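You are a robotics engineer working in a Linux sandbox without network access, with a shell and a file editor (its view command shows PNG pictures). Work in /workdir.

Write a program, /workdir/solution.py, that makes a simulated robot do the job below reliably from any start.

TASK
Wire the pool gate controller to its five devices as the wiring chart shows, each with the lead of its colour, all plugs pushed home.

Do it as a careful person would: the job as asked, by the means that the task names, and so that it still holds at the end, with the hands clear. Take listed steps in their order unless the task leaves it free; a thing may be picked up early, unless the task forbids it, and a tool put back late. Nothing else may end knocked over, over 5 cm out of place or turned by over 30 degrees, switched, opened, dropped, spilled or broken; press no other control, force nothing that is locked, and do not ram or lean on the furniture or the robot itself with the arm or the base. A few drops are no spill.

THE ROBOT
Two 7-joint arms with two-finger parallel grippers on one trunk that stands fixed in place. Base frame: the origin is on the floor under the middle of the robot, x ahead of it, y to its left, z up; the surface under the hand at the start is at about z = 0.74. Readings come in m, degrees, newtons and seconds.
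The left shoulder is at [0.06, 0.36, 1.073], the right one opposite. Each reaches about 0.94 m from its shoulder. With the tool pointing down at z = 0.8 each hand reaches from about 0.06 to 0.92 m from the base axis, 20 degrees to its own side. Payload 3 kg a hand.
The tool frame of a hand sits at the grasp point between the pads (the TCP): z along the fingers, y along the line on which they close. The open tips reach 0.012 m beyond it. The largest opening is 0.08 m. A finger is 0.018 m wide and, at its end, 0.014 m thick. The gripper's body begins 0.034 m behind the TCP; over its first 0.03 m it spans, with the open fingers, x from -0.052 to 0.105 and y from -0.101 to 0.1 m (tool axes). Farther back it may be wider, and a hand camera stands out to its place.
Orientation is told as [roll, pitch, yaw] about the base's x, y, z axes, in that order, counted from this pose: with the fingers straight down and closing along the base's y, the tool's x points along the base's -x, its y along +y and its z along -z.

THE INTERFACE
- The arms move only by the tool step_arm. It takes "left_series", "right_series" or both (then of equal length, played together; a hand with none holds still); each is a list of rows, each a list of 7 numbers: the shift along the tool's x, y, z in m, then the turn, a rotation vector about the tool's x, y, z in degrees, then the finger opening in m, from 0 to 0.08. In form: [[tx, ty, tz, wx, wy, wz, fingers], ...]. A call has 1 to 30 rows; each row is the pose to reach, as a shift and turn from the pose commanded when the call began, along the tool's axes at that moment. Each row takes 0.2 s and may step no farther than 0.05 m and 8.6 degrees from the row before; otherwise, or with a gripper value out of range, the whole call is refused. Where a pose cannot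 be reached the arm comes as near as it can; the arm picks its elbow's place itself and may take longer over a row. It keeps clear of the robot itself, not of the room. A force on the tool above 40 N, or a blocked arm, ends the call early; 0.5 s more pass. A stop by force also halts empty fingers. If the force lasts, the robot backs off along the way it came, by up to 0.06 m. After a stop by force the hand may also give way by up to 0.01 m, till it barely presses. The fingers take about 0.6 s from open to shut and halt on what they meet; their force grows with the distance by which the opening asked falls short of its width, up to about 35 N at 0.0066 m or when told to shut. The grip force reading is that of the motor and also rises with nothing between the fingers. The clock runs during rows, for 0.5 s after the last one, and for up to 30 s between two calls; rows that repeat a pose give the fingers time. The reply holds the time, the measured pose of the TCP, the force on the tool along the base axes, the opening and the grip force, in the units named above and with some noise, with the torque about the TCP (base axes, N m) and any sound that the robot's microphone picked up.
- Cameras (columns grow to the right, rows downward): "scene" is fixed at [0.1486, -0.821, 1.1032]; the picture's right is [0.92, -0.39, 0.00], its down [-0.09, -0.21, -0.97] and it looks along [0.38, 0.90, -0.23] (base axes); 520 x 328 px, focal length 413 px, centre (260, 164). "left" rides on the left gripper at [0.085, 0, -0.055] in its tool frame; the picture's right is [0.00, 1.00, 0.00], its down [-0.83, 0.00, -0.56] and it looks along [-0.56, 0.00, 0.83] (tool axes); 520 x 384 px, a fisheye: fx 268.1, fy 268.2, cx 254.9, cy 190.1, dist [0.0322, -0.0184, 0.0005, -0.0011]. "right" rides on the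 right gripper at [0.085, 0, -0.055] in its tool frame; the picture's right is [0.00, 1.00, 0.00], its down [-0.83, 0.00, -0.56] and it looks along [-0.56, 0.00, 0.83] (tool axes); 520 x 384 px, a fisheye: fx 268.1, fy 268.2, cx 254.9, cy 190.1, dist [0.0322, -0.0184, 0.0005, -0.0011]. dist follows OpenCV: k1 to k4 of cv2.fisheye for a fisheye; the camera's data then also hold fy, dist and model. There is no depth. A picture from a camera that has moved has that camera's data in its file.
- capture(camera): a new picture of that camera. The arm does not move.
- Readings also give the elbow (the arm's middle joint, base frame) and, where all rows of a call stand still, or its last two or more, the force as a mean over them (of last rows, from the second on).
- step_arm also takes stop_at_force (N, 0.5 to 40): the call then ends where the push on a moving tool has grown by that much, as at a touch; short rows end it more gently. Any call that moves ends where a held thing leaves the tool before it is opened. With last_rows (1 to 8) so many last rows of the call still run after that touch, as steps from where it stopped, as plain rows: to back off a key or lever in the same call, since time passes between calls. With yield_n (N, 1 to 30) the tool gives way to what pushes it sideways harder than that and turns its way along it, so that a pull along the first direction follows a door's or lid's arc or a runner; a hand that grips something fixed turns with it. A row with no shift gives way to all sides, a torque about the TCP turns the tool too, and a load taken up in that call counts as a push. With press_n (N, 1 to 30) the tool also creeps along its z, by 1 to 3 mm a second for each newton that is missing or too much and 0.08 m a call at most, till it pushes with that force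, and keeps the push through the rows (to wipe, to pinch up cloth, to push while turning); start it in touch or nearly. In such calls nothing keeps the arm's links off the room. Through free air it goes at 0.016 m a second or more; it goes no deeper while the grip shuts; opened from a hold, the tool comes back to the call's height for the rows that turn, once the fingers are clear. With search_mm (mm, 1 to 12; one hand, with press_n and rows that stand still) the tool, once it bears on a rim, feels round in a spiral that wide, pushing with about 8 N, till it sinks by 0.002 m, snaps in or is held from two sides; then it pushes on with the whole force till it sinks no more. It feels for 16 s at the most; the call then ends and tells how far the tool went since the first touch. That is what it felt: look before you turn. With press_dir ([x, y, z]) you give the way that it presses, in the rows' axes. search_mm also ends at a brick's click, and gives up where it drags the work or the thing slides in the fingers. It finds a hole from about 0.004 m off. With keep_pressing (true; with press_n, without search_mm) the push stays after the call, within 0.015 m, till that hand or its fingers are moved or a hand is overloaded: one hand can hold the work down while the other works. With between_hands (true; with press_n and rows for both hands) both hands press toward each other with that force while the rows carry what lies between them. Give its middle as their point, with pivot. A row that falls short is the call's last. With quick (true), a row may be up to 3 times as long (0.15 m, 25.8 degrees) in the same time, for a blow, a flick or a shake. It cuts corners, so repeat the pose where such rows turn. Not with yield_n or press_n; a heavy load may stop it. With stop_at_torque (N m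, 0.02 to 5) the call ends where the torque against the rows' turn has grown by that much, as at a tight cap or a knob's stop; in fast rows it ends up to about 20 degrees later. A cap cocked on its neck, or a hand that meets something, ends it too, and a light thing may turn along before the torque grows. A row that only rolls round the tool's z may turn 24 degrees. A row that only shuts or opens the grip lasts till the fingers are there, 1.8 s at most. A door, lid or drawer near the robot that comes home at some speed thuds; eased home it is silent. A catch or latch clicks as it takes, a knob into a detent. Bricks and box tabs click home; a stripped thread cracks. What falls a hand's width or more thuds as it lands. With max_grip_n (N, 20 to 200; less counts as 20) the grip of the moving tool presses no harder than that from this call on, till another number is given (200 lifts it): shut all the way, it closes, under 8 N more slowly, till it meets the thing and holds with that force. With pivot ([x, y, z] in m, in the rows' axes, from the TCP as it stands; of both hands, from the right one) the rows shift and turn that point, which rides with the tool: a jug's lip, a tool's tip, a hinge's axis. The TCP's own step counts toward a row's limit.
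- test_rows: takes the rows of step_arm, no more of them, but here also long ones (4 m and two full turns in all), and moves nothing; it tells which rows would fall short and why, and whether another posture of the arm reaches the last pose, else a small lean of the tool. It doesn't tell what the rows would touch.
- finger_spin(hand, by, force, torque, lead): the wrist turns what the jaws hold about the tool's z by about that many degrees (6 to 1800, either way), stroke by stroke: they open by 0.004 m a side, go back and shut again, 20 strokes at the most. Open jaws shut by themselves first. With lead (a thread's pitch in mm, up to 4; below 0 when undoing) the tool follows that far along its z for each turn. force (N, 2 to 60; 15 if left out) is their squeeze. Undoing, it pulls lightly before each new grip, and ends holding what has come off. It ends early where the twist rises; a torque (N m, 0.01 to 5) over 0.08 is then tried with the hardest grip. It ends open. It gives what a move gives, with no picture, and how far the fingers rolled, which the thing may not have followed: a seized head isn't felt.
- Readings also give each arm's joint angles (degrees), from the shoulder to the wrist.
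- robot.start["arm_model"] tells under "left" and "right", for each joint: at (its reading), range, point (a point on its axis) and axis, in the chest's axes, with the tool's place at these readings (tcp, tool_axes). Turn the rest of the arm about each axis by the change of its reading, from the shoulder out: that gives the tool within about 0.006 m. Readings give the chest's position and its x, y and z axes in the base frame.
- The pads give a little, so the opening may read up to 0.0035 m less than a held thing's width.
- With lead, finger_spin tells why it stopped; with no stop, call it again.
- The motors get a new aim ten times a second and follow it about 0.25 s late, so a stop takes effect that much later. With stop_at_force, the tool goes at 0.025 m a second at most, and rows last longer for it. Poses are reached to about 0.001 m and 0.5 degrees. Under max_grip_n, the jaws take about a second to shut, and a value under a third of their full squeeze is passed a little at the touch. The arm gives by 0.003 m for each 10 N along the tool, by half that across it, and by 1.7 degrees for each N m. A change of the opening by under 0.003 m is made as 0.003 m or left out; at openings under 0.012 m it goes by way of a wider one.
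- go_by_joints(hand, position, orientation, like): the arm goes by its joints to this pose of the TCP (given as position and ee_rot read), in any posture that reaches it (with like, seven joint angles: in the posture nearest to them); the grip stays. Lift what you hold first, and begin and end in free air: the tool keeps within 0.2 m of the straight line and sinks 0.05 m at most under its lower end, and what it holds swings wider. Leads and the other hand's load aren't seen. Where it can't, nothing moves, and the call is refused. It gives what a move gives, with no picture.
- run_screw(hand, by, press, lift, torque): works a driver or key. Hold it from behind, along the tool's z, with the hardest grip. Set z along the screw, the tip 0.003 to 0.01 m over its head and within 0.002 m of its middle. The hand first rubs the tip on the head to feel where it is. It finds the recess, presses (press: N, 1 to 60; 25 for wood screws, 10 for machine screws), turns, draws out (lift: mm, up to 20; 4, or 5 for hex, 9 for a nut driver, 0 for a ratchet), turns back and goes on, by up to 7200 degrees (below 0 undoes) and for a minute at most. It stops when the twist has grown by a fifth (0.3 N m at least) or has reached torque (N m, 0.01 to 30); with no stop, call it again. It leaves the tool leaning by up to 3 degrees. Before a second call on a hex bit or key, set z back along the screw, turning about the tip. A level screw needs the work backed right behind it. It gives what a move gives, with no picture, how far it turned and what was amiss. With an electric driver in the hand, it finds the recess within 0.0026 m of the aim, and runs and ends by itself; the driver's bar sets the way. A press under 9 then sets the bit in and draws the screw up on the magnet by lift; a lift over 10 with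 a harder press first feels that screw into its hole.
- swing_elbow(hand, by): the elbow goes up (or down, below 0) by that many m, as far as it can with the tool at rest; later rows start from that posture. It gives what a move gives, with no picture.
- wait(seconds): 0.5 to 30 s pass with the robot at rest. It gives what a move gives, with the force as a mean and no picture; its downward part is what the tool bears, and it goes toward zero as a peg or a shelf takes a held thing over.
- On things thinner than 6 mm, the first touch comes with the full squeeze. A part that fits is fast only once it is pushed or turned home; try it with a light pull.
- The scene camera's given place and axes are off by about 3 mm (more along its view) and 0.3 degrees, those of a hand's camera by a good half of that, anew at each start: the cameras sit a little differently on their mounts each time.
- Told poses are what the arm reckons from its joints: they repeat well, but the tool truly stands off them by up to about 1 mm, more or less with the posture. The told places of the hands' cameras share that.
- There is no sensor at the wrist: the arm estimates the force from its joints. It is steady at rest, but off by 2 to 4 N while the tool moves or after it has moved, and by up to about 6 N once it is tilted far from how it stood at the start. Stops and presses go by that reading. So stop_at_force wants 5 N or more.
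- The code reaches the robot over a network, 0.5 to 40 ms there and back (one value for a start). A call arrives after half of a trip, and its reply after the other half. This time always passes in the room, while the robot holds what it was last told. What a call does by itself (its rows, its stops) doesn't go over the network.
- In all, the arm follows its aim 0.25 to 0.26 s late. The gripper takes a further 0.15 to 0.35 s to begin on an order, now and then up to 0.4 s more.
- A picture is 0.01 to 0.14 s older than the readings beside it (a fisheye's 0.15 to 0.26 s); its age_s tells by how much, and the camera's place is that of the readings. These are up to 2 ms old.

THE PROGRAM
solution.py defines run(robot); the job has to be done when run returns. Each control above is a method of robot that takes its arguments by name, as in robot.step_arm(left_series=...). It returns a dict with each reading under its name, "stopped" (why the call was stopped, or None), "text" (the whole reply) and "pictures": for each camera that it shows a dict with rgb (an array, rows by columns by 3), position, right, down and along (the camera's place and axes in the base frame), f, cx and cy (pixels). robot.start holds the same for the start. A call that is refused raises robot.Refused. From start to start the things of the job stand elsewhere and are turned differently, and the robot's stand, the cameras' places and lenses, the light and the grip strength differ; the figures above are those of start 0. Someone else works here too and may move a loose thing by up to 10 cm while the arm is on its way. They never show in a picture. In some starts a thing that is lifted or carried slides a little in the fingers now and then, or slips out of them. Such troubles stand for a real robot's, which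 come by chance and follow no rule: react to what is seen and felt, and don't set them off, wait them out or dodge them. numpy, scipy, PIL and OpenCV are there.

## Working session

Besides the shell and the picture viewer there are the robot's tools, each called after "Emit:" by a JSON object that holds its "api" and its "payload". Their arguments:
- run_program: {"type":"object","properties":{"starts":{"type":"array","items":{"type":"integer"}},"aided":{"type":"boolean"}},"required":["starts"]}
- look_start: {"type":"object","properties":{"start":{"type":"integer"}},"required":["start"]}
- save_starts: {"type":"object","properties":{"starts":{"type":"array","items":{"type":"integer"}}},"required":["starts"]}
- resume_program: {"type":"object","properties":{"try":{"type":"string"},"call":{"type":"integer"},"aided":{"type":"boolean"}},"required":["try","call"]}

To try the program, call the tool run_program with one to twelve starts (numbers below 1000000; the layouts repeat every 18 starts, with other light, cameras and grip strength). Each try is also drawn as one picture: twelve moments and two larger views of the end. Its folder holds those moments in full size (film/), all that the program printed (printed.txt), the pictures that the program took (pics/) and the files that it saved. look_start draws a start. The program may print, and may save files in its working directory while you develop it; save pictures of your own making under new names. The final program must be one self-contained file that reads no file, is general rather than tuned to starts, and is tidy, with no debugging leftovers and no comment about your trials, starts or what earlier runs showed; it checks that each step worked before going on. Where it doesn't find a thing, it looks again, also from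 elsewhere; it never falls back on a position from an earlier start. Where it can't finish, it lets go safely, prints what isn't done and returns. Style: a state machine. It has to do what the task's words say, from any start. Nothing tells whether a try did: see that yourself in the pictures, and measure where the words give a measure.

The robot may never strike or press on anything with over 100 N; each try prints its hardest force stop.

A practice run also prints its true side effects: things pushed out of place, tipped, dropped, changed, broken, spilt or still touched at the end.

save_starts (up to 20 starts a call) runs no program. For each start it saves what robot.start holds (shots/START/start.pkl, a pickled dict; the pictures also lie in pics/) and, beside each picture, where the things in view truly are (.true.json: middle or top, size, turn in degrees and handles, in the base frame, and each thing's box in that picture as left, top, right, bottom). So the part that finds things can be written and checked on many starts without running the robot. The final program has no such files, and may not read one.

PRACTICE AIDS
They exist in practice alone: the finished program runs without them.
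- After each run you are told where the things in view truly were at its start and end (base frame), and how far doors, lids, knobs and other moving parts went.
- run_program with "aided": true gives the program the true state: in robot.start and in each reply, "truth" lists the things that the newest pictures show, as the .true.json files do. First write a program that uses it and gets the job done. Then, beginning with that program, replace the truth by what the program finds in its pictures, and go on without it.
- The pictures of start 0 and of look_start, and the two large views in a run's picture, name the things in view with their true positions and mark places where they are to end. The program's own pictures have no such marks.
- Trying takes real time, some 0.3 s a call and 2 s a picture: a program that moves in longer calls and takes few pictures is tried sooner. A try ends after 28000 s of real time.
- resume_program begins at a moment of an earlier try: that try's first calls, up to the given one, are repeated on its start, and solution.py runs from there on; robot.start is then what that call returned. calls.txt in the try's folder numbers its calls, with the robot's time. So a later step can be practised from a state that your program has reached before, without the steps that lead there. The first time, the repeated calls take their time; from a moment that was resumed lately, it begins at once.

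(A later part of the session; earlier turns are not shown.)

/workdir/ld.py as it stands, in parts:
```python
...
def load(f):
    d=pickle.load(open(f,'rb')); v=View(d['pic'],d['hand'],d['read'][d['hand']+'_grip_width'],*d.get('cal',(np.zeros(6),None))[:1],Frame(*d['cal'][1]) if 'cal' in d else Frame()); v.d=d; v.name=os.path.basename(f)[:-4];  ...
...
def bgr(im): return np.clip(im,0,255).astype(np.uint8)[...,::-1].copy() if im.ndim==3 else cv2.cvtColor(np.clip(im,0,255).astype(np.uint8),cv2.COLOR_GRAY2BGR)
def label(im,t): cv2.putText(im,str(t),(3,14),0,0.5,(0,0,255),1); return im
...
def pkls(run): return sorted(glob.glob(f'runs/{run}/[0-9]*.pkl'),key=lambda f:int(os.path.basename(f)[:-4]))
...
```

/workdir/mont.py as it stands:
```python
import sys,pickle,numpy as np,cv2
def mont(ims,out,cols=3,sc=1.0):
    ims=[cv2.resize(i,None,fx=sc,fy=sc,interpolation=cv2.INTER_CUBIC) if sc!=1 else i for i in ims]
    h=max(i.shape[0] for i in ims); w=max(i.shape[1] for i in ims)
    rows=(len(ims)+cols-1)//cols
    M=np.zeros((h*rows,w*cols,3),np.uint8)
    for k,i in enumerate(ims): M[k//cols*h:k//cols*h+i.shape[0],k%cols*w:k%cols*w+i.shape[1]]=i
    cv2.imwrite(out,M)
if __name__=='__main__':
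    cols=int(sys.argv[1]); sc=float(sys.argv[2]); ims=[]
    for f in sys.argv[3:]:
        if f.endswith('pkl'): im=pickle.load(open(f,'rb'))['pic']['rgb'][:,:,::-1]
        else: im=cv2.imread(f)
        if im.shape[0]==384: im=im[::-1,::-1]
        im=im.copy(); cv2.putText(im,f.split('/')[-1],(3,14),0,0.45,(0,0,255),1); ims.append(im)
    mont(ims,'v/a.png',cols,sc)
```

View /workdir/runs/027_start37/film.png

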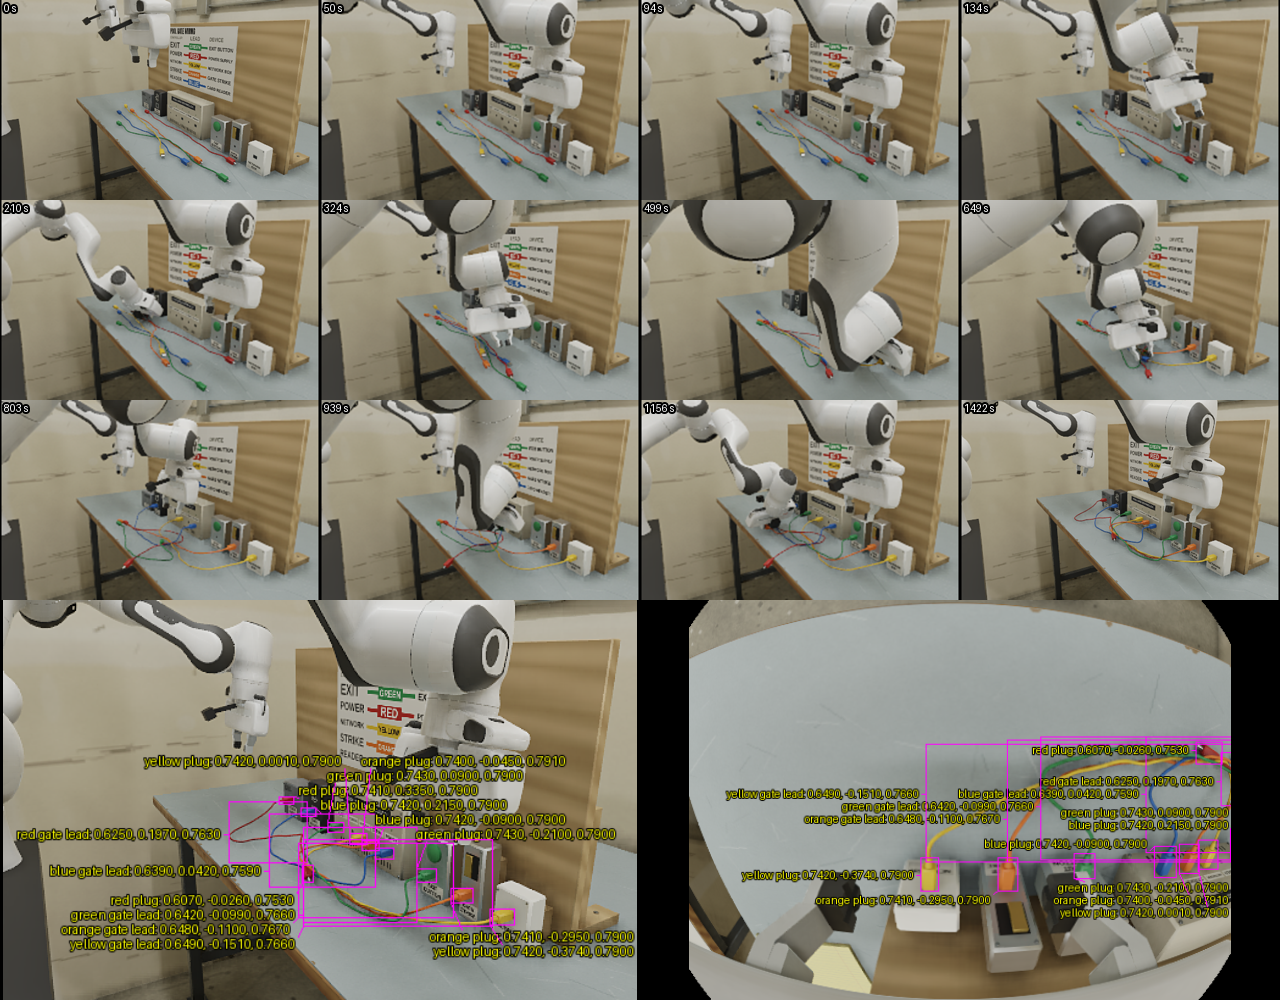

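```bash
cd /workdir && cat sv.py ld.py t16.py && cat src/e_plan.py
```

```text
from ld import *
# sv.py RUN CALL [n]: the last n pictures before a call
r='runs/'+sys.argv[1]; n=int(sys.argv[3]) if len(sys.argv)>3 else 3
fs=[f for f in sorted(glob.glob(r+'/[0-9]*.pkl'),key=lambda f:int(os.path.basename(f)[:-4])) if int(os.path.basename(f)[:-4])<=int(sys.argv[2])][-n:]
V=[load(f) for f in fs]
mont([label(bgr(v.rgb),v.name) for v in V],'v/a.png',min(n,3),float(sys.argv[4]) if len(sys.argv)>4 else 1)
import pickle,glob,json,sys,time,os
from mont import mont
for _f in sorted(glob.glob('/workdir/src/*.py')): exec(compile(open(_f).read(),_f,'exec'))
def load(f):
    d=pickle.load(open(f,'rb')); v=View(d['pic'],d['hand'],d['read'][d['hand']+'_grip_width'],*d.get('cal',(np.zeros(6),None))[:1],Frame(*d['cal'][1]) if 'cal' in d else Frame()); v.d=d; v.name=os.path.basename(f)[:-4]; return v
def views(run): return [load(f) for f in sorted(glob.glob(run+'/[0-9]*.pkl'))]
SURV=['runs/013_start0']+sorted(glob.glob('runs/014_*'),key=lambda s:int(s.split('start')[1]))
def bgr(im): return np.clip(im,0,255).astype(np.uint8)[...,::-1].copy() if im.ndim==3 else cv2.cvtColor(np.clip(im,0,255).astype(np.uint8),cv2.COLOR_GRAY2BGR)
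def label(im,t): cv2.putText(im,str(t),(3,14),0,0.5,(0,0,255),1); return im
COL=dict(green=(0,160,0),red=(0,0,255),yellow=(0,220,230),orange=(0,130,255),blue=(255,60,0))
def draw_plan(pl,plugs,sc=1.5,extra=()):
    im=np.full(pl.seen.shape+(3,),255.); im[~pl.seen]=200
    for c in TINTS: a=pl.cables[c][...,None]; im=im*(1-a)+a*np.array(COL[c])
    im=cv2.resize(im[::-1,::-1].astype(np.uint8),None,fx=sc,fy=sc,interpolation=cv2.INTER_CUBIC)
    px=lambda p:(np.c_[(pl.Y[-1]-p[:,1])/pl.PITCH+.5,(pl.X[-1]-p[:,0])/pl.PITCH+.5]*sc-.5).round().astype(np.int32)
    for p in plugs:
        cv2.polylines(im,[px(p.points(np.array([[.013,.0075,0],[.026,0,0],[.013,-.0075,0],[-.013,-.0075,0],[-.013,.0075,0]])))],True,(0,0,0),1)
        if p.cable is not None: cv2.polylines(im,[px(p.cable)],False,(0,0,0),1)
    for e in extra: cv2.polylines(im,[px(np.array(e))],False,(255,0,255),1)
    return im
def truth_plugs(V,P):
    T={}
    for v in V:
        for t in v.d.get('truth') or []:
            if 'plug' in t['name']:
                c=t['name'].split()[0]; u=heading(t['yaw']+90); L=TIPS[CHART[c][2]][2]
                T[c,tuple(t['centre'])]=(c,P.from_base(np.array(t['centre'])+(0.012-L)/2*u),wrap(t['yaw']+90),t['tilt'])
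    return list(T.values())
def seated_at(run,call):
    seated={}
    for l in open(f'runs/{run}/story.txt'):
        w=l.split()
        if not w or not w[0].isdigit() or int(w[0])>call: continue
        if w[1]=='gap':
            name=' '.join(w[2:-1]); g=w[-1]
            if g=='None' or float(g)>2.2: seated.pop(name,None)
            else: seated[name]=float(g)/1000
    return seated
def pkls(run): return sorted(glob.glob(f'runs/{run}/[0-9]*.pkl'),key=lambda f:int(os.path.basename(f)[:-4]))
def survey_at(run,call,n=None):
    "pictures of the survey that ended at a call"
    fs=[f for f in pkls(run) if int(os.path.basename(f)[:-4])<=call]; V=[]
    for f in fs[::-1]:
        v=load(f)
        if abs(v.place[0]+0.2)>0.01 or v.place[2]<0.2 or len(V)>=(n or 9): break
        V.append(v)
    return V[::-1]
def choices(run):
    return [(int(l.split()[0]),l.split(None,1)[1].strip()) for l in open(f'runs/{run}/story.txt') if len(l.split())>1 and l.split()[1].startswith('#')]
from ld import *
import types
exec('def hs'+open('dev2.py').read().split('def hs')[1].split('\n')[0])
def job_at(run,call):
    V=survey_at(run,call); cal={v.hand:v.d['cal'] for v in V}
    st=pickle.load(open('shots/0/start.pkl','rb'))
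    j=Job(types.SimpleNamespace(start=st))
    for h,a in j.arms.items(): a.settle(np.array(cal[h][0]),Frame(*cal[h][1]))
    for name in SOCKETS: j.servers[name]=[arm for arm in j.arms.values() if all(arm.reaches(working_place(seated_plug(name, out)), WORK_FACING) for out in (-0.01, 0.06))]
    j.seated=seated_at(run,call); j.pictures=[Picture(v) for v in V]; j.scene=Scene(j.pictures,j.seated,[]); return j
if __name__=='__main__':
  ims=[]
  for a in sys.argv[1:]:
    run,call=a.split(':'); t=time.time(); j=job_at(run,int(call)); t1=time.time(); nx=j.choose()
    print(a,j.scene.doubtful,nx.__name__,j.purpose,j.hold and hs(j.hold),round(t1-t,1),round(time.time()-t1,1))
    ex=[]
    if j.hold:
        h=j.hold; ex=[[h.place-heading(h.yaw+90)*(h.opening/2+.014),h.place+heading(h.yaw+90)*(h.opening/2+.014)]]
        if h.reach>=SHORT_REACH: ex.append([h.place,j.scene.draw_end(h)[0]])
    ims.append(label(draw_plan(j.scene.plan,j.scene.plugs,1.3,ex),a))
  mont(ims,'v/a.png',1)


# --------------------------------------------------------- choosing a hold

WORK_LEAN = 35.0
WORK_FACING = camera_ahead(WORK_LEAN, 0)
GRIP_BACK = 0.008
SHORT_REACH = 0.085
LEAD_SPAN = 0.46
LAY_RISE = 0.035
HOVER = 0.07
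CARRY_X, CARRY_HEIGHT = -0.115, 0.095
SURE_MERIT, LEAST_MERIT = 1.7, 1.3


def block(low, high):
    """Points that fill a box given in mm."""
    return grid_of(*(np.linspace(a, b, (b - a) // 13 + 2) for a, b in zip(low, high))).reshape(-1, 3) / 1000


# The hand in the tool's axes: body, motor, camera and wrist, and one finger from its pad outwards.
HAND_POINTS = np.vstack([block((-21, -101, -100), (21, 101, -34)), block((-52, -16, -85), (-21, 16, -46)),
                         block((21, -16, -85), (105, 16, -62)), block((78, -16, -85), (105, 16, -49))]
                        + [[radius * heading(yaw) - back * UP for yaw in range(0, 360, 15)]
                           for back, radius in ((0.11, 0.09), (0.15, 0.09), (0.2, 0.07), (0.26, 0.07))])
FINGER_POINTS = np.array([[x, y * thickness, z] for x in (-9, 0, 9) for y in (0, 0.5, 1) for z, thickness in
                          ((12, 14), (4, 14), (-4, 15), (-12, 18), (-23, 23), (-34, 26))]) / 1000


@functools.lru_cache(maxsize=None)
def finger_points(opening):
    finger = FINGER_POINTS + [0.0, opening / 2, 0.0]
    return np.vstack([finger, finger * [1, -1, 1]])


def tcp_height(lean, gap):
    """Height of the TCP at which the fingertips are `gap` over the table."""
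    return gap + 0.012 * np.cos(np.radians(lean)) + 0.009 * np.sin(np.radians(lean))


def carrying(y):
    """The hand's pose as it carries a plug along the panel."""
    return np.array([CARRY_X, y, CARRY_HEIGHT]), WORK_FACING


class Relief:
    """Heights of the fixed things and the seated plugs, widened by a margin."""

    PITCH = 0.002
    X, Y = np.arange(-0.1, 0.08, PITCH), np.arange(-0.46, 0.46, PITCH)

    def __init__(self, seated, margin=0.005):
        self.height = np.zeros((len(self.X), len(self.Y)))
        for low, high in fixed_boxes(seated):
            inside = np.outer((self.X > low[0] - margin) & (self.X < high[0] + margin),
                              (self.Y > low[1] - margin) & (self.Y < high[1] + margin))
            self.height = np.maximum(self.height, inside * (high[2] + margin))

    def admits(self, place, facing, opening):
        """Whether the hand can come straight down to a pose."""
        points = np.vstack([HAND_POINTS, finger_points(opening)]) @ facing.T + place
        cells = np.round((points[:, :2] - [self.X[0], self.Y[0]]) / self.PITCH).astype(int)
        return (points[:, 2] > self.height[tuple(np.clip(cells, 0, np.subtract(self.height.shape, 1)).T)]).all()


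class Hold:
    """A way to take a lead, `reach` behind the middle of a plug's body.

    The jaws come down turned by `skew` from the lead, which lines up with
    them as they shut; with a skew near 180 the plug points back under the hand.
    """

    def __init__(self, plug, point, along, reach, skew, lean, gap, opening, cost):
        self.plug, self.reach, self.lean, self.gap, self.opening, self.cost = plug, reach, lean, gap, opening, cost
        self.yaw, self.backwards = round(wrap(along + skew)), abs(skew) > 90
        self.place, self.facing = np.r_[point[:2], tcp_height(lean, gap)], camera_ahead(lean, self.yaw)
        self.on_body = reach < BODY_HALF[0]
        self.arm, self.to_socket = None, False

    def onward(self):
        """Poses to which the arm has to get from this hold."""
        return [(self.place + HOVER * UP, self.facing)] + [carrying(self.place[1])] * self.to_socket

    def laying(self, place, yaw):
        """The hand's pose when the plug it holds lies at a place."""
        return (np.r_[(place - self.reach * heading(yaw))[:2], self.place[2]],
                camera_ahead(self.lean, yaw + 180 * self.backwards))


def opening_for(width, span, skew, play):
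    """Opening that passes a thing lying askew between jaws which come down `span` along it."""
    slant = np.radians(min(abs(skew), abs(180 - abs(skew))))
    return round(width / np.cos(slant) + span * np.tan(slant) + 2 * play, 3)


def body_holds(plug, reaches, leans, ways):
    return [Hold(plug, plug.points([-reach, 0, 0]), plug.yaw, reach, way + skew, lean, gap,
                 opening_for(0.015, 0.024, skew, play), abs(skew) / 40 + way / 400 + abs(lean - WORK_LEAN) / 100
                 + 30 * gap + 30 * (0.0065 - play) + 15 * abs(reach - GRIP_BACK))
            for reach, lean, way, skew, gap, play in itertools.product(
                reaches, leans, ways, (0, -8, 8, -16, 16), (0.0015, 0.006), (0.0065, 0.0035))]


def working_holds(plug):
    """Holds from which a plug can be pushed into its socket."""
    holds = body_holds(plug, [GRIP_BACK], [WORK_LEAN], [0])
    for hold in holds:
        hold.to_socket = True
    return holds


def moving_holds(plug):
    """Holds, on the body or the cable, by which a plug can be brought elsewhere."""
    holds = body_holds(plug, [GRIP_BACK, -0.004], [WORK_LEAN, 15.0], [0, 180])
    run = -BOOT_END + np.r_[0, np.cumsum(np.linalg.norm(np.diff(plug.cable, axis=0), axis=1))]
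    for k in range(2, len(plug.cable) - 2, 2):
        towards = plug.cable[k - 2] - plug.cable[k + 2]
        along = np.degrees(np.arctan2(towards[1], towards[0]))
        cost = 0.2 + 4 * run[k] + 0.8 * (run[k] > SHORT_REACH)
        holds += [Hold(plug, plug.cable[k], along, run[k], way + skew, lean, 0.0008,
                       opening_for(0.0045, 0.008, skew, 0.005), cost + abs(skew) / 150 + way / 300)
                  for lean, way, skew in itertools.product((WORK_LEAN, 42.0), (0, 180), (0, -20, 20, -40, 40, -55, 55))]
    return [hold for hold in holds if plug.seen or hold.reach >= SHORT_REACH]


def off_band(x):
    """Distance from the strip of the table on which a plug is easy to take."""
    return np.maximum(np.abs(x + 0.17) - 0.04, 0)


class Scene:
    """The loose plugs that some pictures show, and the ways to take and lay them."""

    def __init__(self, pictures, seated, phantoms):
        self.plan, self.relief, self.plugs = Plan(pictures, seated), Relief(seated), []
        self.seated, self.doubtful = set(seated), []
        for colour, (port, device, _) in CHART.items():
            sockets = [name for name in (device, port) if name not in seated]
            plugs = self._loose_plugs(colour, len(sockets), phantoms)
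            plugs.sort(key=lambda plug: -plug.place[1] * SOCKETS[device][0])
            if len(plugs) < len(sockets):
                sockets.sort(key=lambda name: sum(abs(SOCKETS[name][0] - plug.place[1]) for plug in plugs))
            for plug, socket in zip(plugs, sockets):
                self.adopt(plug, socket)
        self.any_cable = np.max(list(self.plan.cables.values()), axis=0)
        self.foreign = {colour: np.max([layer for other, layer in self.plan.cables.items() if other != colour], axis=0)
                        for colour in TINTS}

    def _loose_plugs(self, colour, count, phantoms):
        """The likeliest plugs of a colour; `phantoms` are those that a close look did not bear out."""
        def discount(plug):
            return 0.4 * sum(other.colour == colour and np.linalg.norm(other.place - plug.place) < 0.02
                             for other in phantoms)

        found = sorted(((merit - discount(plug), plug) for merit, plug in self.plan.find_plugs(colour, count)),
                       key=lambda pair: -pair[0])[:count]
        if sum(merit > SURE_MERIT for merit, _ in found) < count:
            self.doubtful.append(colour)
        plugs = [plug for merit, plug in found if merit > LEAST_MERIT]
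        if len(plugs) < count:
            for stand_in in filter(None, [self.plan.find_exit(colour)] + [plug for _, plug in found[len(plugs):]]):
                stand_in.seen = False
                return plugs + [stand_in]
        return plugs

    def adopt(self, plug, socket):
        """Enter a plug as the one for a socket, in place of an earlier sighting."""
        plug.socket, plug.cable = socket, self.plan.trace_cable(plug)
        plug.covered = sum((cover_along(picture, plug) for picture in self.plan.witnesses(plug.place, 1)), 0 * STATIONS)
        self.plugs = [plug] + [other for other in self.plugs
                               if other.colour != plug.colour or np.linalg.norm(other.place - plug.place) > 0.02]

    def _present(self, layer, place, yaw, along, across):
        """How surely, from 0 to 1, a layer shows something in a patch."""
        points = place + np.array([[x, y, 0.0] for x in along for y in across]) @ np.array(
            [heading(yaw), heading(yaw + 90), UP])
        return np.clip(2.5 * self.plan.read(layer, points).max() - 0.5, 0, 1)

    def clutter(self, hold):
        """Cost of what the fingers would land on or catch."""
        plug, half = hold.plug, hold.opening / 2
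        present = functools.partial(self._present, place=hold.place, yaw=hold.yaw, along=(-0.003, 0.0015, 0.006))
        beneath = np.outer([-1, 1], half + np.linspace(0.0, 0.015, 6)).ravel()
        cables = max(present(self.foreign[plug.colour] if hold.on_body else self.any_cable, across=beneath),
                     present(self.foreign[plug.colour], across=np.linspace(-half, half, 9)))
        cost = cables * (0.25 if hold.gap > 0.005 else 2.0)
        if hold.on_body:
            cost += 0.6 * plug.covered.max() + 3.4 * plug.covered[np.abs(STATIONS + hold.reach) < 0.013].max()
        else:
            cost += 3 * (1 - present(self.plan.cables[plug.colour], across=[-0.002, 0.0, 0.002]))
        fingers = np.vstack([finger_points(hold.opening), finger_points(0.0)]) @ hold.facing.T + hold.place
        for other in self.plugs:
            if other.seen and np.linalg.norm(other.place - hold.place) < 0.09 and not (other is plug and hold.on_body):
                own = (fingers - other.place) @ other.axes
                if min(box_distance(own, -BODY_HALF, BODY_HALF).min(),
                       box_distance(own, [-0.027, -0.004, -0.01], [0.026, 0.004, 0.004]).min()) < 0.0025:
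                    cost += 4.0
        return cost

    def best_hold(self, holds, arms, extra=lambda hold: 0.0):
        """The cheapest of the holds that one of the arms can take, or None."""
        holds, best = sorted(holds, key=lambda hold: hold.cost), None
        for hold in holds:
            if best and hold.cost >= best.cost:
                break
            if not self.relief.admits(hold.place, hold.facing, hold.opening):
                continue
            hold.cost += self.clutter(hold) + extra(hold)
            if hold.reach >= SHORT_REACH:
                hold.cost += 3 * np.clip(1 - self.draw_end(hold)[1] / 0.04, 0, 1)
            if not best or hold.cost < best.cost:
                hold.arm = able_arm(arms, hold.place, hold.facing, hold.onward())
                best = hold if hold.arm else best
        return best

    def slack_to(self, plug, places, reach):
        """Cable to spare if the lead is held at these places, `reach` behind a plug."""
        anchors = [socket_place(name) for name in self.seated if SOCKETS[name][1] == plug.colour]
        return LEAD_SPAN - reach - sum(np.linalg.norm(places - anchor, axis=-1) for anchor in anchors)

    def draw_end(self, hold):
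        """Where to pull a cable that is held far from its plug, and how much that frees the plug."""
        start = hold.plug.place
        ends = grid_of(np.arange(-0.215, -0.1, 0.02), hold.place[1] + np.arange(-0.18, 0.19, 0.02),
                       hold.place[2] + LAY_RISE).reshape(-1, 3)
        pulled = np.maximum(np.linalg.norm(ends - start, axis=1) - hold.reach, 0)
        landing = start[0] + (ends[:, 0] - start[0]) * pulled / (pulled + hold.reach)
        gains = (off_band(start[0]) - off_band(landing) + 0.7 * np.minimum(pulled, 0.06 if hold.plug.seen else 0.2)
                 - 0.12 * np.linalg.norm(ends - hold.place, axis=1)
                 + np.minimum(self.slack_to(hold.plug, ends, hold.reach), 0) * 3)
        return ends[np.argmax(gains)], gains.max()

    def lay_route(self, hold, arms):
        """Poses that take the held plug to a free spot where one of the arms can take it.

        Failing that they bring it nearer to its socket; failing that too, None.
        """
        plug, arm, crowded = hold.plug, hold.arm, Relief(SOCKETS, 0.012)
        others = np.reshape([other.place for other in self.plugs if other.socket != plug.socket], (-1, 3))
        anchor = plug.cable[-1] if len(plug.cable) > 20 else plug.place - 0.2 * heading(plug.yaw)
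        out = np.r_[min(arm.place[0], -0.11), arm.place[1:]], arm.facing
        span, spots = np.linalg.norm(arm.place - anchor), []
        for x, y, yaw in itertools.product(np.arange(-0.11, -0.225, -0.015), np.arange(-0.48, 0.49, 0.02),
                                           range(-100, 101, 20)):
            place = np.array([x, y, BODY_HALF[2]])
            rear, held = place - (hold.reach + 0.04) * heading(yaw), place - hold.reach * heading(yaw)
            travel = np.linalg.norm(held - arm.place)
            if travel > 0.24 or rear[0] < -0.245 or self.slack_to(plug, rear, hold.reach + 0.02) < 0:
                continue
            trail = np.linspace(rear, anchor, 12)
            lead = np.degrees(np.arctan2(*(rear - anchor)[1::-1]))
            spots.append((3 * np.clip(1 - np.linalg.norm(others - place, axis=1) / 0.06, 0, 1).sum()
                          + 0.5 * np.clip(1 - np.linalg.norm(others[:, None] - trail, axis=2).min(1) / 0.03, 0, 1).sum()
                          + self._present(self.foreign[plug.colour], place, yaw,
                                          np.arange(-0.025, 0.026, 0.005), [-0.01, -0.005, 0, 0.005, 0.01])
                          + 0.7 * (wrap(yaw - lead) / 90) ** 2 + 4 * travel + 3 * max(0.0, -0.19 - rear[0])
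                          + 3 * abs(np.linalg.norm(held - anchor) - span), place, yaw))
        spares, joints = [], np.array(arm.read("joint angles"))
        for cost, place, yaw in sorted(spots, key=lambda spot: spot[0]):
            end = hold.laying(place, yaw)
            route = [out, (end[0] + LAY_RISE * UP, end[1]), end]
            spin = turn_between(out[1], end[1])
            if (np.linalg.norm(spin) > 110 or not self.relief.admits(*end, hold.opening) or not all(
                    self.relief.admits(out[0] + share * (route[1][0] - out[0]), turn_by(share * spin) @ out[1], 0.015)
                    for share in (0.25, 0.5, 0.75))):
                continue
            ready = working_holds(Plug(plug.colour, place, turn("z", yaw)))[0]
            if (crowded.admits(ready.place, ready.facing, ready.opening)
                    and able_arm(arms, ready.place, ready.facing, ready.onward())
                    and arm.reaches(*end) and arm.follow(route, joints) is not None):
                return route
            spares.append((cost + 10 * abs(place[1] - SOCKETS[plug.socket][0]) + abs(yaw) / 100, route))
        return next((route for _, route in sorted(spares, key=lambda spare: spare[0])
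                     if arm.reaches(*route[-1]) and arm.follow(route, joints) is not None), None)


def able_arm(arms, place, facing, onward=()):
    """The arm that reaches a pose and can go on from it; the one on that side if both do."""
    return next((arm for arm in sorted(arms, key=lambda arm: -arm.side * place[1])
                 if arm.reaches(place, facing, onward)), None)


def is_free(plug, relief, arms=None):
    """Whether the fixed things leave room for a working hold on a plug, by one of `arms` if given."""
    return any(relief.admits(hold.place, hold.facing, hold.opening)
               and (arms is None or able_arm(arms, hold.place, hold.facing, hold.onward()))
               for hold in working_holds(plug)[::4])
```

```bash
cd /workdir && for s in 38 39 40 41 42 43 46; do echo == $s; python st.py 027_start$s | grep -v -E "^[0-9]+#[0-9]+ (move|rake).*laid \[[^]]*\] -?[0-9]+$" | cut -c1-260; done
```

```text
== 38
67#1 rake left
110#3 rake right
178#6 IN r green>exit at[-191, -365] y-86 g6 c0.4 |192 |P[-12. 0.8 0.7] |197 ease 3 S g0.4 =1
214#7 IN r yellow>net at[-225, -196] y-100 c0.0 |228 |P[-11.1 -0.4 -0.6] |235 ease 5 S g0.5 =2
253#8 IN r orange>gate at[-133, -318] y-91 g6 c0.4 |267 |P[-8. -1.1 0.3] |272 ease 3 S g0.3 =3
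289#9 IN l orange>STRIKE at[-114, 190] y87 c0.0 |303 S g-0.3 =4
328#10 IN l blue>card at[-163, 311] y82 c0.0 |342 |P[-10.3 0. 0.7] |347 ease 3 S g0.7 =5
364#11 IN l yellow>NETWORK at[-222, 108] y92 g6 c0.4 |378 |P[-10. 0.3 -0.3] |383 ease 3 S g1.2 =6
399#12 IN l red>psu at[-108, 124] y84 c0.0 |412 stretched |415 S g0.6 =7
436#13 IN l green>EXIT at[-237, 203] y70 c0.0 |450 |P[-11.6 0.5 -1.3] |457 ease 5 S g0.8 =8
473#14 IN r blue>READER at[-162, -195] y-85 g6 c0.4 |488 [-5.5 -0.3 -2.5] withdraw |492 laid [-216. -112.] -80
506#15 IN r blue>READER at[-218, -117] y-58 g6 c0.4 |520 |P[-11.1 -0.2 -0.1] |527 ease 5 S g-0.1 =9
543#16 IN r red>POWER at[-187, -55] y-125 g6 c1.0 |558 |P[-8.4 -0.5 0.7] |563 ease 3 S g0.7 =10 g0.6 g0.5 g0.9 g1.0 g1.1 g-0.7 g0.2 g0.3 g0.2 g7.1 |608 inspect survey 9
621#17 RESEAT net g6.9 |629 ! reseat the jaws closed on nothing |631 POP in recover g0.5 g0.9 g0.9 g0.9 g1.2 g-0.7 g0.0 g0.3 g0.3 gNone |677 inspect survey 9
690#18 move r yellow>net at[-39, -394] y-34 reach119 hy-24 l42 c1.7 |694 replan 3.7
694#19 move r yellow>net at[-39, -394] y-34 reach59 hy48 c1.3 |703 ! lay no free spot for the plug
719#20 IN r yellow>net at[-148, -396] y-84 c0.0 |733 |P[-11.2 -0.1 -0.2] |738 ease 3 S g0.5 =10 g0.5 g0.5 g0.8 g0.7 g1.3 g-0.3 g0.2 g0.4 g0.3 g0.4 |783 inspect finish 10
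== 39
40#0 move l red>psu at[-60, 177] y87 reach143 hy37 c1.8 |51 drew [-215. -24.]
64#1 move l yellow>net at[-9, -112] y-79 reach155 hy-31 l42 c1.9 w1 |76 drew [-215. 249.]
115#3 rake left
133#4 rake right
176#6 move l blue>card at[-46, 257] y67 reach251 hy67 o18 c2.1 |188 drew [-215. -166.]
224#8 IN r orange>gate at[-102, -210] y-31 c0.0 |238 S g-0.4 =1
259#9 IN l orange>STRIKE at[-153, 202] y86 c0.0 |273 S g-0.3 =2
298#10 IN r green>exit at[-178, -422] y-85 g6 c0.4 |312 S g-0.2 =3
333#11 IN l green>EXIT at[-238, 125] y94 c0.0 |347 S g-0.2 =4
366#12 IN l blue>card at[-141, 76] y76 g6 c1.0 |380 [3.9 -1. -1.4] S g-0.1 =5
400#13 IN r blue>READER at[-165, -285] y-86 g6 c1.0 |414 |P[-8.9 -0.3 -0.8] |419 ease 3 S g0.4 =6
435#14 IN l yellow>NETWORK at[-76, 564] y52 c0.0 |449 S g-0.2 =7
468#15 IN r yellow>net at[-127, 32] y-47 c0.6 |484 |P[-7.7 -0.3 0.3] |491 ease 5 S g-0.5 =8
534#17 IN l red>psu at[-133, 109] y62 g6 c0.4 |550 SNAG |550 ! stretch did not come along
565#18 IN l red>psu at[-115, 255] y-1 g6 c0.4 |570 replan 4.4
594#20 IN l red>psu at[-160, 321] y43 c0.0 |607 stretched |610 S g0.2 =9
630#21 IN l red>POWER at[-219, 26] y-58 c0.0 |645 S g0.0 =10 g0.5 g0.3 g-0.2 g-0.6 g-0.2 g-0.6 g3.3 g-0.1 g-0.3 g-0.6 |689 inspect survey 9
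702#22 RESEAT READER g3.3 R |714 ease 5 back_off |715 POP in back_off |718 S g-0.1 =10 g0.3 g0.1 g-0.4 g-0.3 g-0.3 g-0.3 g0.0 g-0.0 g-0.5 g-0.9 |767 inspect finish 10
== 40
185#5 IN r yellow>net at[-184, -191] y-87 c0.0 |199 S g-0.1 =1
221#6 IN l blue>card at[-140, 438] y100 c0.0 |235 S g0.0 =2
256#7 IN r orange>gate at[-146, -258] y-89 g6 c0.6 |270 S g-0.5 =3
291#8 IN r green>exit at[-203, -408] y-110 c0.0 |305 |P[-7.1 -0.2 -0.1] |312 ease 5 S g-0.4 =4
329#9 IN l yellow>NETWORK at[-212, 103] y91 g6 c0.4 |343 S g0.1 =5
363#10 IN l green>EXIT at[-142, 146] y98 g6 c0.4 |377 [7.7 -2.6 -1.6] S g-0.1 =6
397#11 IN r blue>READER at[-171, -123] y-101 g6 c0.4 |411 [-0.7 -1. 0.5] turn_over |429 [0.2 -0.8 -3.9] |P[-3.9 0. 4.8] search |437 ease 5 S g-0.3 =7
480#13 IN l orange>STRIKE at[-205, 129] y130 g6 c0.4 |494 S g-1.0 =8
519#14 IN l red>psu at[-258, 181] y130 c0.0 |532 stretched |535 S g-0.1 =9
556#15 IN r red>POWER at[-151, -24] y-86 hy-78 g6 o32 c0.6 |571 S g-0.0 =10 g-0.0 g-0.2 g-0.1 g0.2 g0.2 g-0.6 g-0.4 g-0.2 g-0.3 g-0.1 |620 inspect finish 10
== 41
117#3 rake left
159#5 IN r green>exit at[-206, -359] y-91 c0.0 |173 S g0.8 =1
194#6 IN r orange>gate at[-144, -109] y-57 g6 c0.3 |208 |P[-4.7 -0.6 -3.5] search |213 ease 2 S g0.5 =2
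231#7 IN r yellow>net at[-182, -220] y-85 g6 c0.2 |245 |P[-11.1 -0.3 -0.3] |252 ease 5 S g0.4 =3
290#8 move r blue>READER at[-139, -239] y-90 reach203 hy-90 o14 c2.3 |299 ! grasp the jaws closed on nothing
312#9 IN l blue>card at[-165, 322] y77 c0.0 |326 |P[-5. 1.2 0.9] search |331 ease 2 S g0.8 =4
349#10 IN l green>EXIT at[-195, 201] y87 c0.0 |363 S g0.2 =5
384#11 IN l yellow>NETWORK at[-219, 116] y95 c0.0 |398 |P[-10.5 0.8 -0.4] |403 ease 3 S g0.0 =6
419#12 IN l orange>STRIKE at[-155, 197] y89 g6 c0.4 |433 S g0.4 =7
458#13 IN l red>psu at[-124, 224] y68 g6 c0.3 |471 stretched |474 |P[-5. 1.2 0. ] search |479 ease 2 S g1.3 =8
497#14 IN r blue>READER at[-155, -219] y-84 g6 c1.0 |511 |P[-9.5 -1.4 -3.6] search |519 ease 5 g7.5 =8
535#15 RESEAT READER g7.6 R |548 ease 5 S g1.1 =9
564#16 IN r red>POWER at[-159, -63] y-61 g6 c1.0 |575 laid [-186. -72.] -80
616#18 IN r red>POWER at[-164, -80] y-64 g6 c1.0 |626 SNAG |634 [4.5 -0.1 -3.9] S g0.2 =10 g1.1 g1.0 g0.3 g0.3 g0.2 g0.6 g2.3 g0.7 g0.4 g0.2 |683 inspect survey 9
696#19 RESEAT READER g2.4 R |709 ease 5 back_off |710 POP in back_off |713 S g0.5 =10 g1.4 g1.1 g0.4 g0.2 g0.0 g0.4 g0.7 g0.8 g0.4 g0.3 |762 inspect finish 10
== 42
167#5 IN r green>exit at[-241, -216] y-92 c0.0 |181 S g0.4 =1
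202#6 IN r orange>gate at[-206, -170] y-124 c0.0 |216 S g0.2 =2
237#7 IN l orange>STRIKE at[-184, 199] y121 o22 c0.1 |251 S g-1.0 =3
275#8 IN l green>EXIT at[-226, 265] y95 c0.0 |289 S g0.4 =4
310#9 IN l blue>card at[-157, 399] y94 c0.0 |324 [1.3 1.1 0.6] turn_over |344 |P[-9.5 0.5 0.8] |351 ease 5 S g0.6 =5
368#10 IN r yellow>net at[-180, -261] y-100 g6 c0.4 |382 |P[-10.4 -0.9 0.2] |387 ease 3 S g0.5 =6
405#11 IN r blue>READER at[-165, -217] y-99 g6 c0.4 |419 [0.5 -0.2 1.1] turn_over |437 [0.3 0.2 -6.5] |P[-4.2 -0.6 0. ] search |442 ease 2 S g-0.2 =7
458#12 IN l red>psu at[-180, 98] y94 hy86 g6 o32 c0.7 |471 stretched |474 S g0.3 =8
497#13 IN l yellow>NETWORK at[-180, 132] y119 g6 c0.4 |511 [6.6 1.1 -0.5] |P[-9. -0. 0.3] |516 ease 3 S g0.9 =9
556#15 IN r red>POWER at[-116, -81] y-2 c0.6 |570 S g0.6 =10 g0.7 g0.7 g0.6 g0.6 g0.9 g-0.9 g-0.2 g0.2 g0.5 g0.6 |618 inspect finish 10
== 43
89#2 move r red>POWER at[-60, -333] y-82 reach71 hy-35 l42 o29 c0.9 |99 drew [-195. -168.]
113#3 IN r green>exit at[-181, -367] y-85 c0.0 |127 S g0.4 =1
148#4 IN r orange>gate at[-142, -303] y-88 c0.0 |162 S g0.2 =2
183#5 IN l green>EXIT at[-231, 186] y97 c0.0 |197 S g0.1 =3
240#7 IN l blue>card at[-173, 345] y86 c0.0 |254 |P[-10. 0. 0.2] |259 ease 3 S g0.0 =4
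275#8 IN r blue>READER at[-159, -215] y-93 g6 c0.4 |289 |P[-6.5 -2.1 1.7] search |295 ease 3 S g0.3 =5
336#10 IN r yellow>net at[-186, -161] y-83 g6 c0.3 |340 replan 3.2
366#12 IN l orange>STRIKE at[-184, 142] y101 g6 c1.0 |381 S g-0.4 =6
405#13 IN r yellow>net at[-201, -167] y-94 g6 c0.4 |419 |P[-11.2 -0.8 0.6] |424 ease 3 S g0.4 =7
442#14 IN l yellow>NETWORK at[-149, 121] y77 hy69 o32 c0.2 |456 S g0.4 =8
475#15 move r red>POWER at[10, -149] y-30 reach143 hy-18 o14 c1.6 |485 drew [-215. 21.]
499#16 IN l red>psu at[-165, 201] y15 g6 c0.3 |513 stretched |516 S g-0.4 =9
536#17 IN r red>POWER at[-113, -53] y-30 g6 c4.4 |550 |P[-7.4 -0.3 -0. ] |557 ease 5 g5.0 =9
577#18 RESEAT POWER g5.1 R |590 ease 5 S g0.2 =10 g-0.3 g0.0 g0.1 g0.1 g0.5 g-0.7 g0.9 g0.3 g0.3 g0.3 |629 inspect finish 10
== 46
95#2 IN r green>exit at[-228, -329] y-91 c0.0 |109 |P[-9.4 -0.9 -1.7] |116 ease 5 S g0.3 =1
133#3 IN l blue>card at[-151, 381] y90 c0.0 |147 S g0.3 =2
168#4 IN r yellow>net at[-199, -214] y-88 hy-96 o32 c0.2 |182 |P[-5.1 -2. 0.2] search |187 ease 2 S g0.5 =3
205#5 IN l green>EXIT at[-246, 165] y97 c0.0 |219 |P[-11. 0.1 -0.7] |226 ease 5 S g0.2 =4
242#6 IN l yellow>NETWORK at[-224, 107] y87 g6 c0.4 |256 S g0.5 =5
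300#8 IN r blue>READER at[-122, -182] y-49 g6 c0.8 |314 |P[-4.5 -2.1 1.1] search |319 ease 2 S g0.1 =6
335#9 IN l orange>STRIKE at[-104, 405] y78 c0.0 |349 S g0.0 =7
400#11 IN r orange>gate at[-213, -172] y-113 g6 c0.4 |414 S g0.3 =8
462#13 IN l red>psu at[-149, 194] y87 o22 c0.1 |475 stretched |478 |P[-4.9 -0.1 -0.5] |485 ease 5 g6.7 =8
503#14 RESEAT psu g6.7 R |516 ease 5 S g0.8 =9
534#15 IN l red>POWER at[-198, 17] y-79 g6 c0.4 |549 S g0.4 =10 g0.6 g0.1 g0.4 g0.2 g1.7 g0.1 g0.1 g0.5 g0.2 g1.3 |593 inspect survey 9
606#16 RESEAT NETWORK g2.1 R |619 ease 5 back_off |620 POP in back_off |623 |P[-9.3 -0.4 -0. ] |628 ease 3 S g0.8 =10 g0.6 g0.2 g0.4 g0.5 g0.7 g0.4 g0.0 g0.5 g0.3 g1.3 |668 inspect finish 10
```

```bash
cd /workdir && cat lg.py; python lg.py 027_start37 246 270; echo; python lg.py 027_start38 226 236; echo; python lg.py 027_start46 476 486
```

```text
import sys,re
run,a,b=sys.argv[1],int(sys.argv[2]),int(sys.argv[3]); on=False
for l in open(f'runs/{run}/log.txt'):
    m=re.match(r'(\d+) ',l)
    if m: on=a<=int(m[1])<=b
    if not on: continue
    l=re.sub(r"'stops so far[^']*',? ?","",l.rstrip()); l=re.sub(r' t=\d+',"",l); l=re.sub(r' [\d.]+s$','',l)
    if len(sys.argv)<5: l=re.sub(r'\[-?\d+(, -?\d+){6}\]','',l)
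    l=re.sub(r"\['stopped in.*","",l).replace('the force on the tool','F').replace('; the commanded pose is now the measured one','').replace('step ','').replace('(the readings are from after the stop)','')
    print(l[:int(sys.argv[4]) if len(sys.argv)>4 else 200])
246 right [0.6412, -0.2104, 0.8363] [-0.3, 35.2, 179.6] F [3.4, -1.2, -2.6] w 0.0143   
247 right [0.7002, -0.2103, 0.7996] [-0.3, 35.2, 179.6] F [4.7, -1.2, -2.4] w 0.0143   
249 capture right
  aim [ 3.6 -0.4 -4.6] push
250 right [0.7148, -0.2096, 0.8039] [0.2, 35.0, 179.9] F [3.0, 0.2, -3.7] w 0.0143   
251 right [0.7187, -0.2091, 0.804] [0.2, 34.7, 179.8] F [-9.9, -3.0, -1.1] w 0.0143   
  push [-11.7   0.2   0.3]
252 right [0.7186, -0.2089, 0.8031] [0.0, 35.9, 179.7] F [-17.5, -4.7, 0.9] w 0.0143   
253 right [0.7186, -0.2089, 0.8031] [-0.1, 35.8, 179.8] F [-22.1, -4.1, 1.5] w 0.0143   
254 right [0.7182, -0.209, 0.801] [0.0, 39.1, 179.8] F [-20.3, -3.7, -1.2] w 0.0143   
255 right [0.7191, -0.2088, 0.8042] [0.0, 33.1, 179.8] F [-22.9, -3.3, 0.3] w 0.0143   
256 right [0.7187, -0.2087, 0.8022] [0.1, 35.8, 179.8] F [-27.1, -4.1, -0.6] w 0.0143   
  ease 5  back_off
257 right [0.7044, -0.2114, 0.802] [0.2, 36.4, 179.9] F [3.6, -0.7, -3.9] w 0.0143   
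258 right [0.6966, -0.2093, 0.8033] [-0.1, 35.0, 179.7] F [1.3, -1.2, -3.1] w 0.0143   
260 capture right
  aim [-0.4 -0.   0. ] push
261 right [0.7148, -0.2088, 0.8039] [-0.1, 35.0, 179.7] F [3.0, -1.3, -3.3] w 0.0143   
262 right [0.719, -0.2079, 0.8041] [-0.1, 34.8, 179.8] F [-8.0, -2.7, -1.7] w 0.0143   
  push [-11.8   1.3   0.5]
263 right [0.7188, -0.2083, 0.8032] [0.1, 36.2, -179.7] F [-18.7, -5.2, -0.8] w 0.0143   
264 right [0.7189, -0.208, 0.8034] [0.1, 35.8, 179.8] F [-22.1, -4.9, 1.8] w 0.0143   
265 right [0.7185, -0.2082, 0.8012] [-0.3, 39.1, 179.9] F [-19.0, -3.6, -0.9] w 0.0143   
266 right [0.7193, -0.2082, 0.8046] [-0.1, 33.2, -179.7] F [-22.2, -2.9, 0.7] w 0.0143   
267 right [0.7191, -0.2081, 0.8027] [0.1, 35.9, 179.8] F [-25.7, -1.8, 1.4] w 0.0143   
  ease 5  back_off
268 right [0.7046, -0.2109, 0.8017] [0.3, 36.3, 179.8] F [1.4, -1.1, -2.1] w 0.0143   
269 right [0.6753, -0.2106, 0.8021] [0.2, 36.3, 179.9] F [2.7, -0.9, -1.2] w 0.0143   
270 right [0.64, -0.2104, 0.8003] [-0.2, 34.8, -179.9] F [2.8, -0.4, -2.2] w 0.0143   

226 right [0.65, -0.3738, 0.7992] [0.0, 35.4, -180.0] F [-3.8, 2.2, 0.2] w 0.0143   
228 capture right
  aim [-0.2 -0.3 -2.7] push
229 right [0.668, -0.3734, 0.7994] [-0.1, 34.7, -179.5] F [-3.0, -0.2, -1.5] w 0.0143   
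230 right [0.6719, -0.3741, 0.7985] [-0.1, 34.5, -179.6] F [-4.0, -0.3, -1.8] w 0.0143   
  push [-11.1  -0.4  -0.6]
231 right [0.6771, -0.3742, 0.798] [0.1, 35.5, -179.7] F [-16.6, -3.3, -1.1] w 0.0143   
232 right [0.6779, -0.3745, 0.7983] [0.1, 35.7, -179.2] F [-22.1, -1.4, 0.5] w 0.0143   
233 right [0.6781, -0.3741, 0.7972] [-0.2, 38.7, 179.9] F [-22.9, -0.9, 3.8] w 0.0143   
234 right [0.6833, -0.3743, 0.7999] [0.4, 33.3, -179.3] F [-20.8, -1.4, 1.9] w 0.0143   ['heard: snap']
235 right [0.6834, -0.3743, 0.7999] [0.4, 33.2, -179.3] F [-21.5, -1.5, 2.2] w 0.0143   
  ease 5 S release
236 right [0.6833, -0.3742, 0.7999] [0.4, 33.3, -179.3] F [-3.5, 1.1, -0.5] w 0.0262   

476 left [0.6026, 0.3854, 0.7993] [0.0, 34.9, 179.9] F [-1.0, -1.4, 1.5] w 0.0143   
478 capture left
  aim [ 1.3  0.6 -3.1] push
479 left [0.6183, 0.3856, 0.799] [-0.1, 34.9, 179.9] F [0.2, -0.3, 1.3] w 0.0143   
480 left [0.6257, 0.3854, 0.7984] [0.0, 34.8, 180.0] F [-4.5, 0.5, 0.7] w 0.0143   
  push [-4.9 -0.1 -0.5]
481 left [0.6263, 0.3853, 0.798] [0.3, 35.6, -179.9] F [-19.2, 1.0, 3.3] w 0.0143   
482 left [0.6263, 0.385, 0.7978] [-0.1, 36.1, -179.7] F [-21.9, 1.8, 3.4] w 0.0143   
483 left [0.6258, 0.3853, 0.7966] [-0.1, 38.8, 179.9] F [-24.1, 1.7, 3.8] w 0.0143   
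484 left [0.6276, 0.3852, 0.7991] [-0.1, 32.9, -179.9] F [-21.0, 0.4, 2.8] w 0.0143   
485 left [0.6275, 0.3852, 0.798] [-0.1, 35.8, 179.9] F [-26.9, 1.0, 3.1] w 0.0143   
  ease 5  release
486 left [0.6281, 0.3853, 0.797] [-0.1, 35.8, 179.9] F [1.4, 0.0, 1.6] w 0.0263   
```

```bash
cd /workdir && python - <<'E'
from ld import *
V=[load(f) for f in pkls('027_start37')[-9:]]
print([v.name for v in V])
V2=[load(f) for f in pkls('027_start45')[-4:]]
fs=[f for f in pkls('027_start37') if 895<int(os.path.basename(f)[:-4])<920]
V=[load(f) for f in fs]
print([v.name for v in V],[v.name for v in V2])
mont([label(bgr(v.rgb),v.name) for v in V[-3:]+V2[-3:]],'v/a.png',3,1)
E
```

```text
['919', '923', '927', '930', '933', '936', '940', '943', '946']
['897', '901', '906', '914', '919'] ['721', '726', '729', '734']
```

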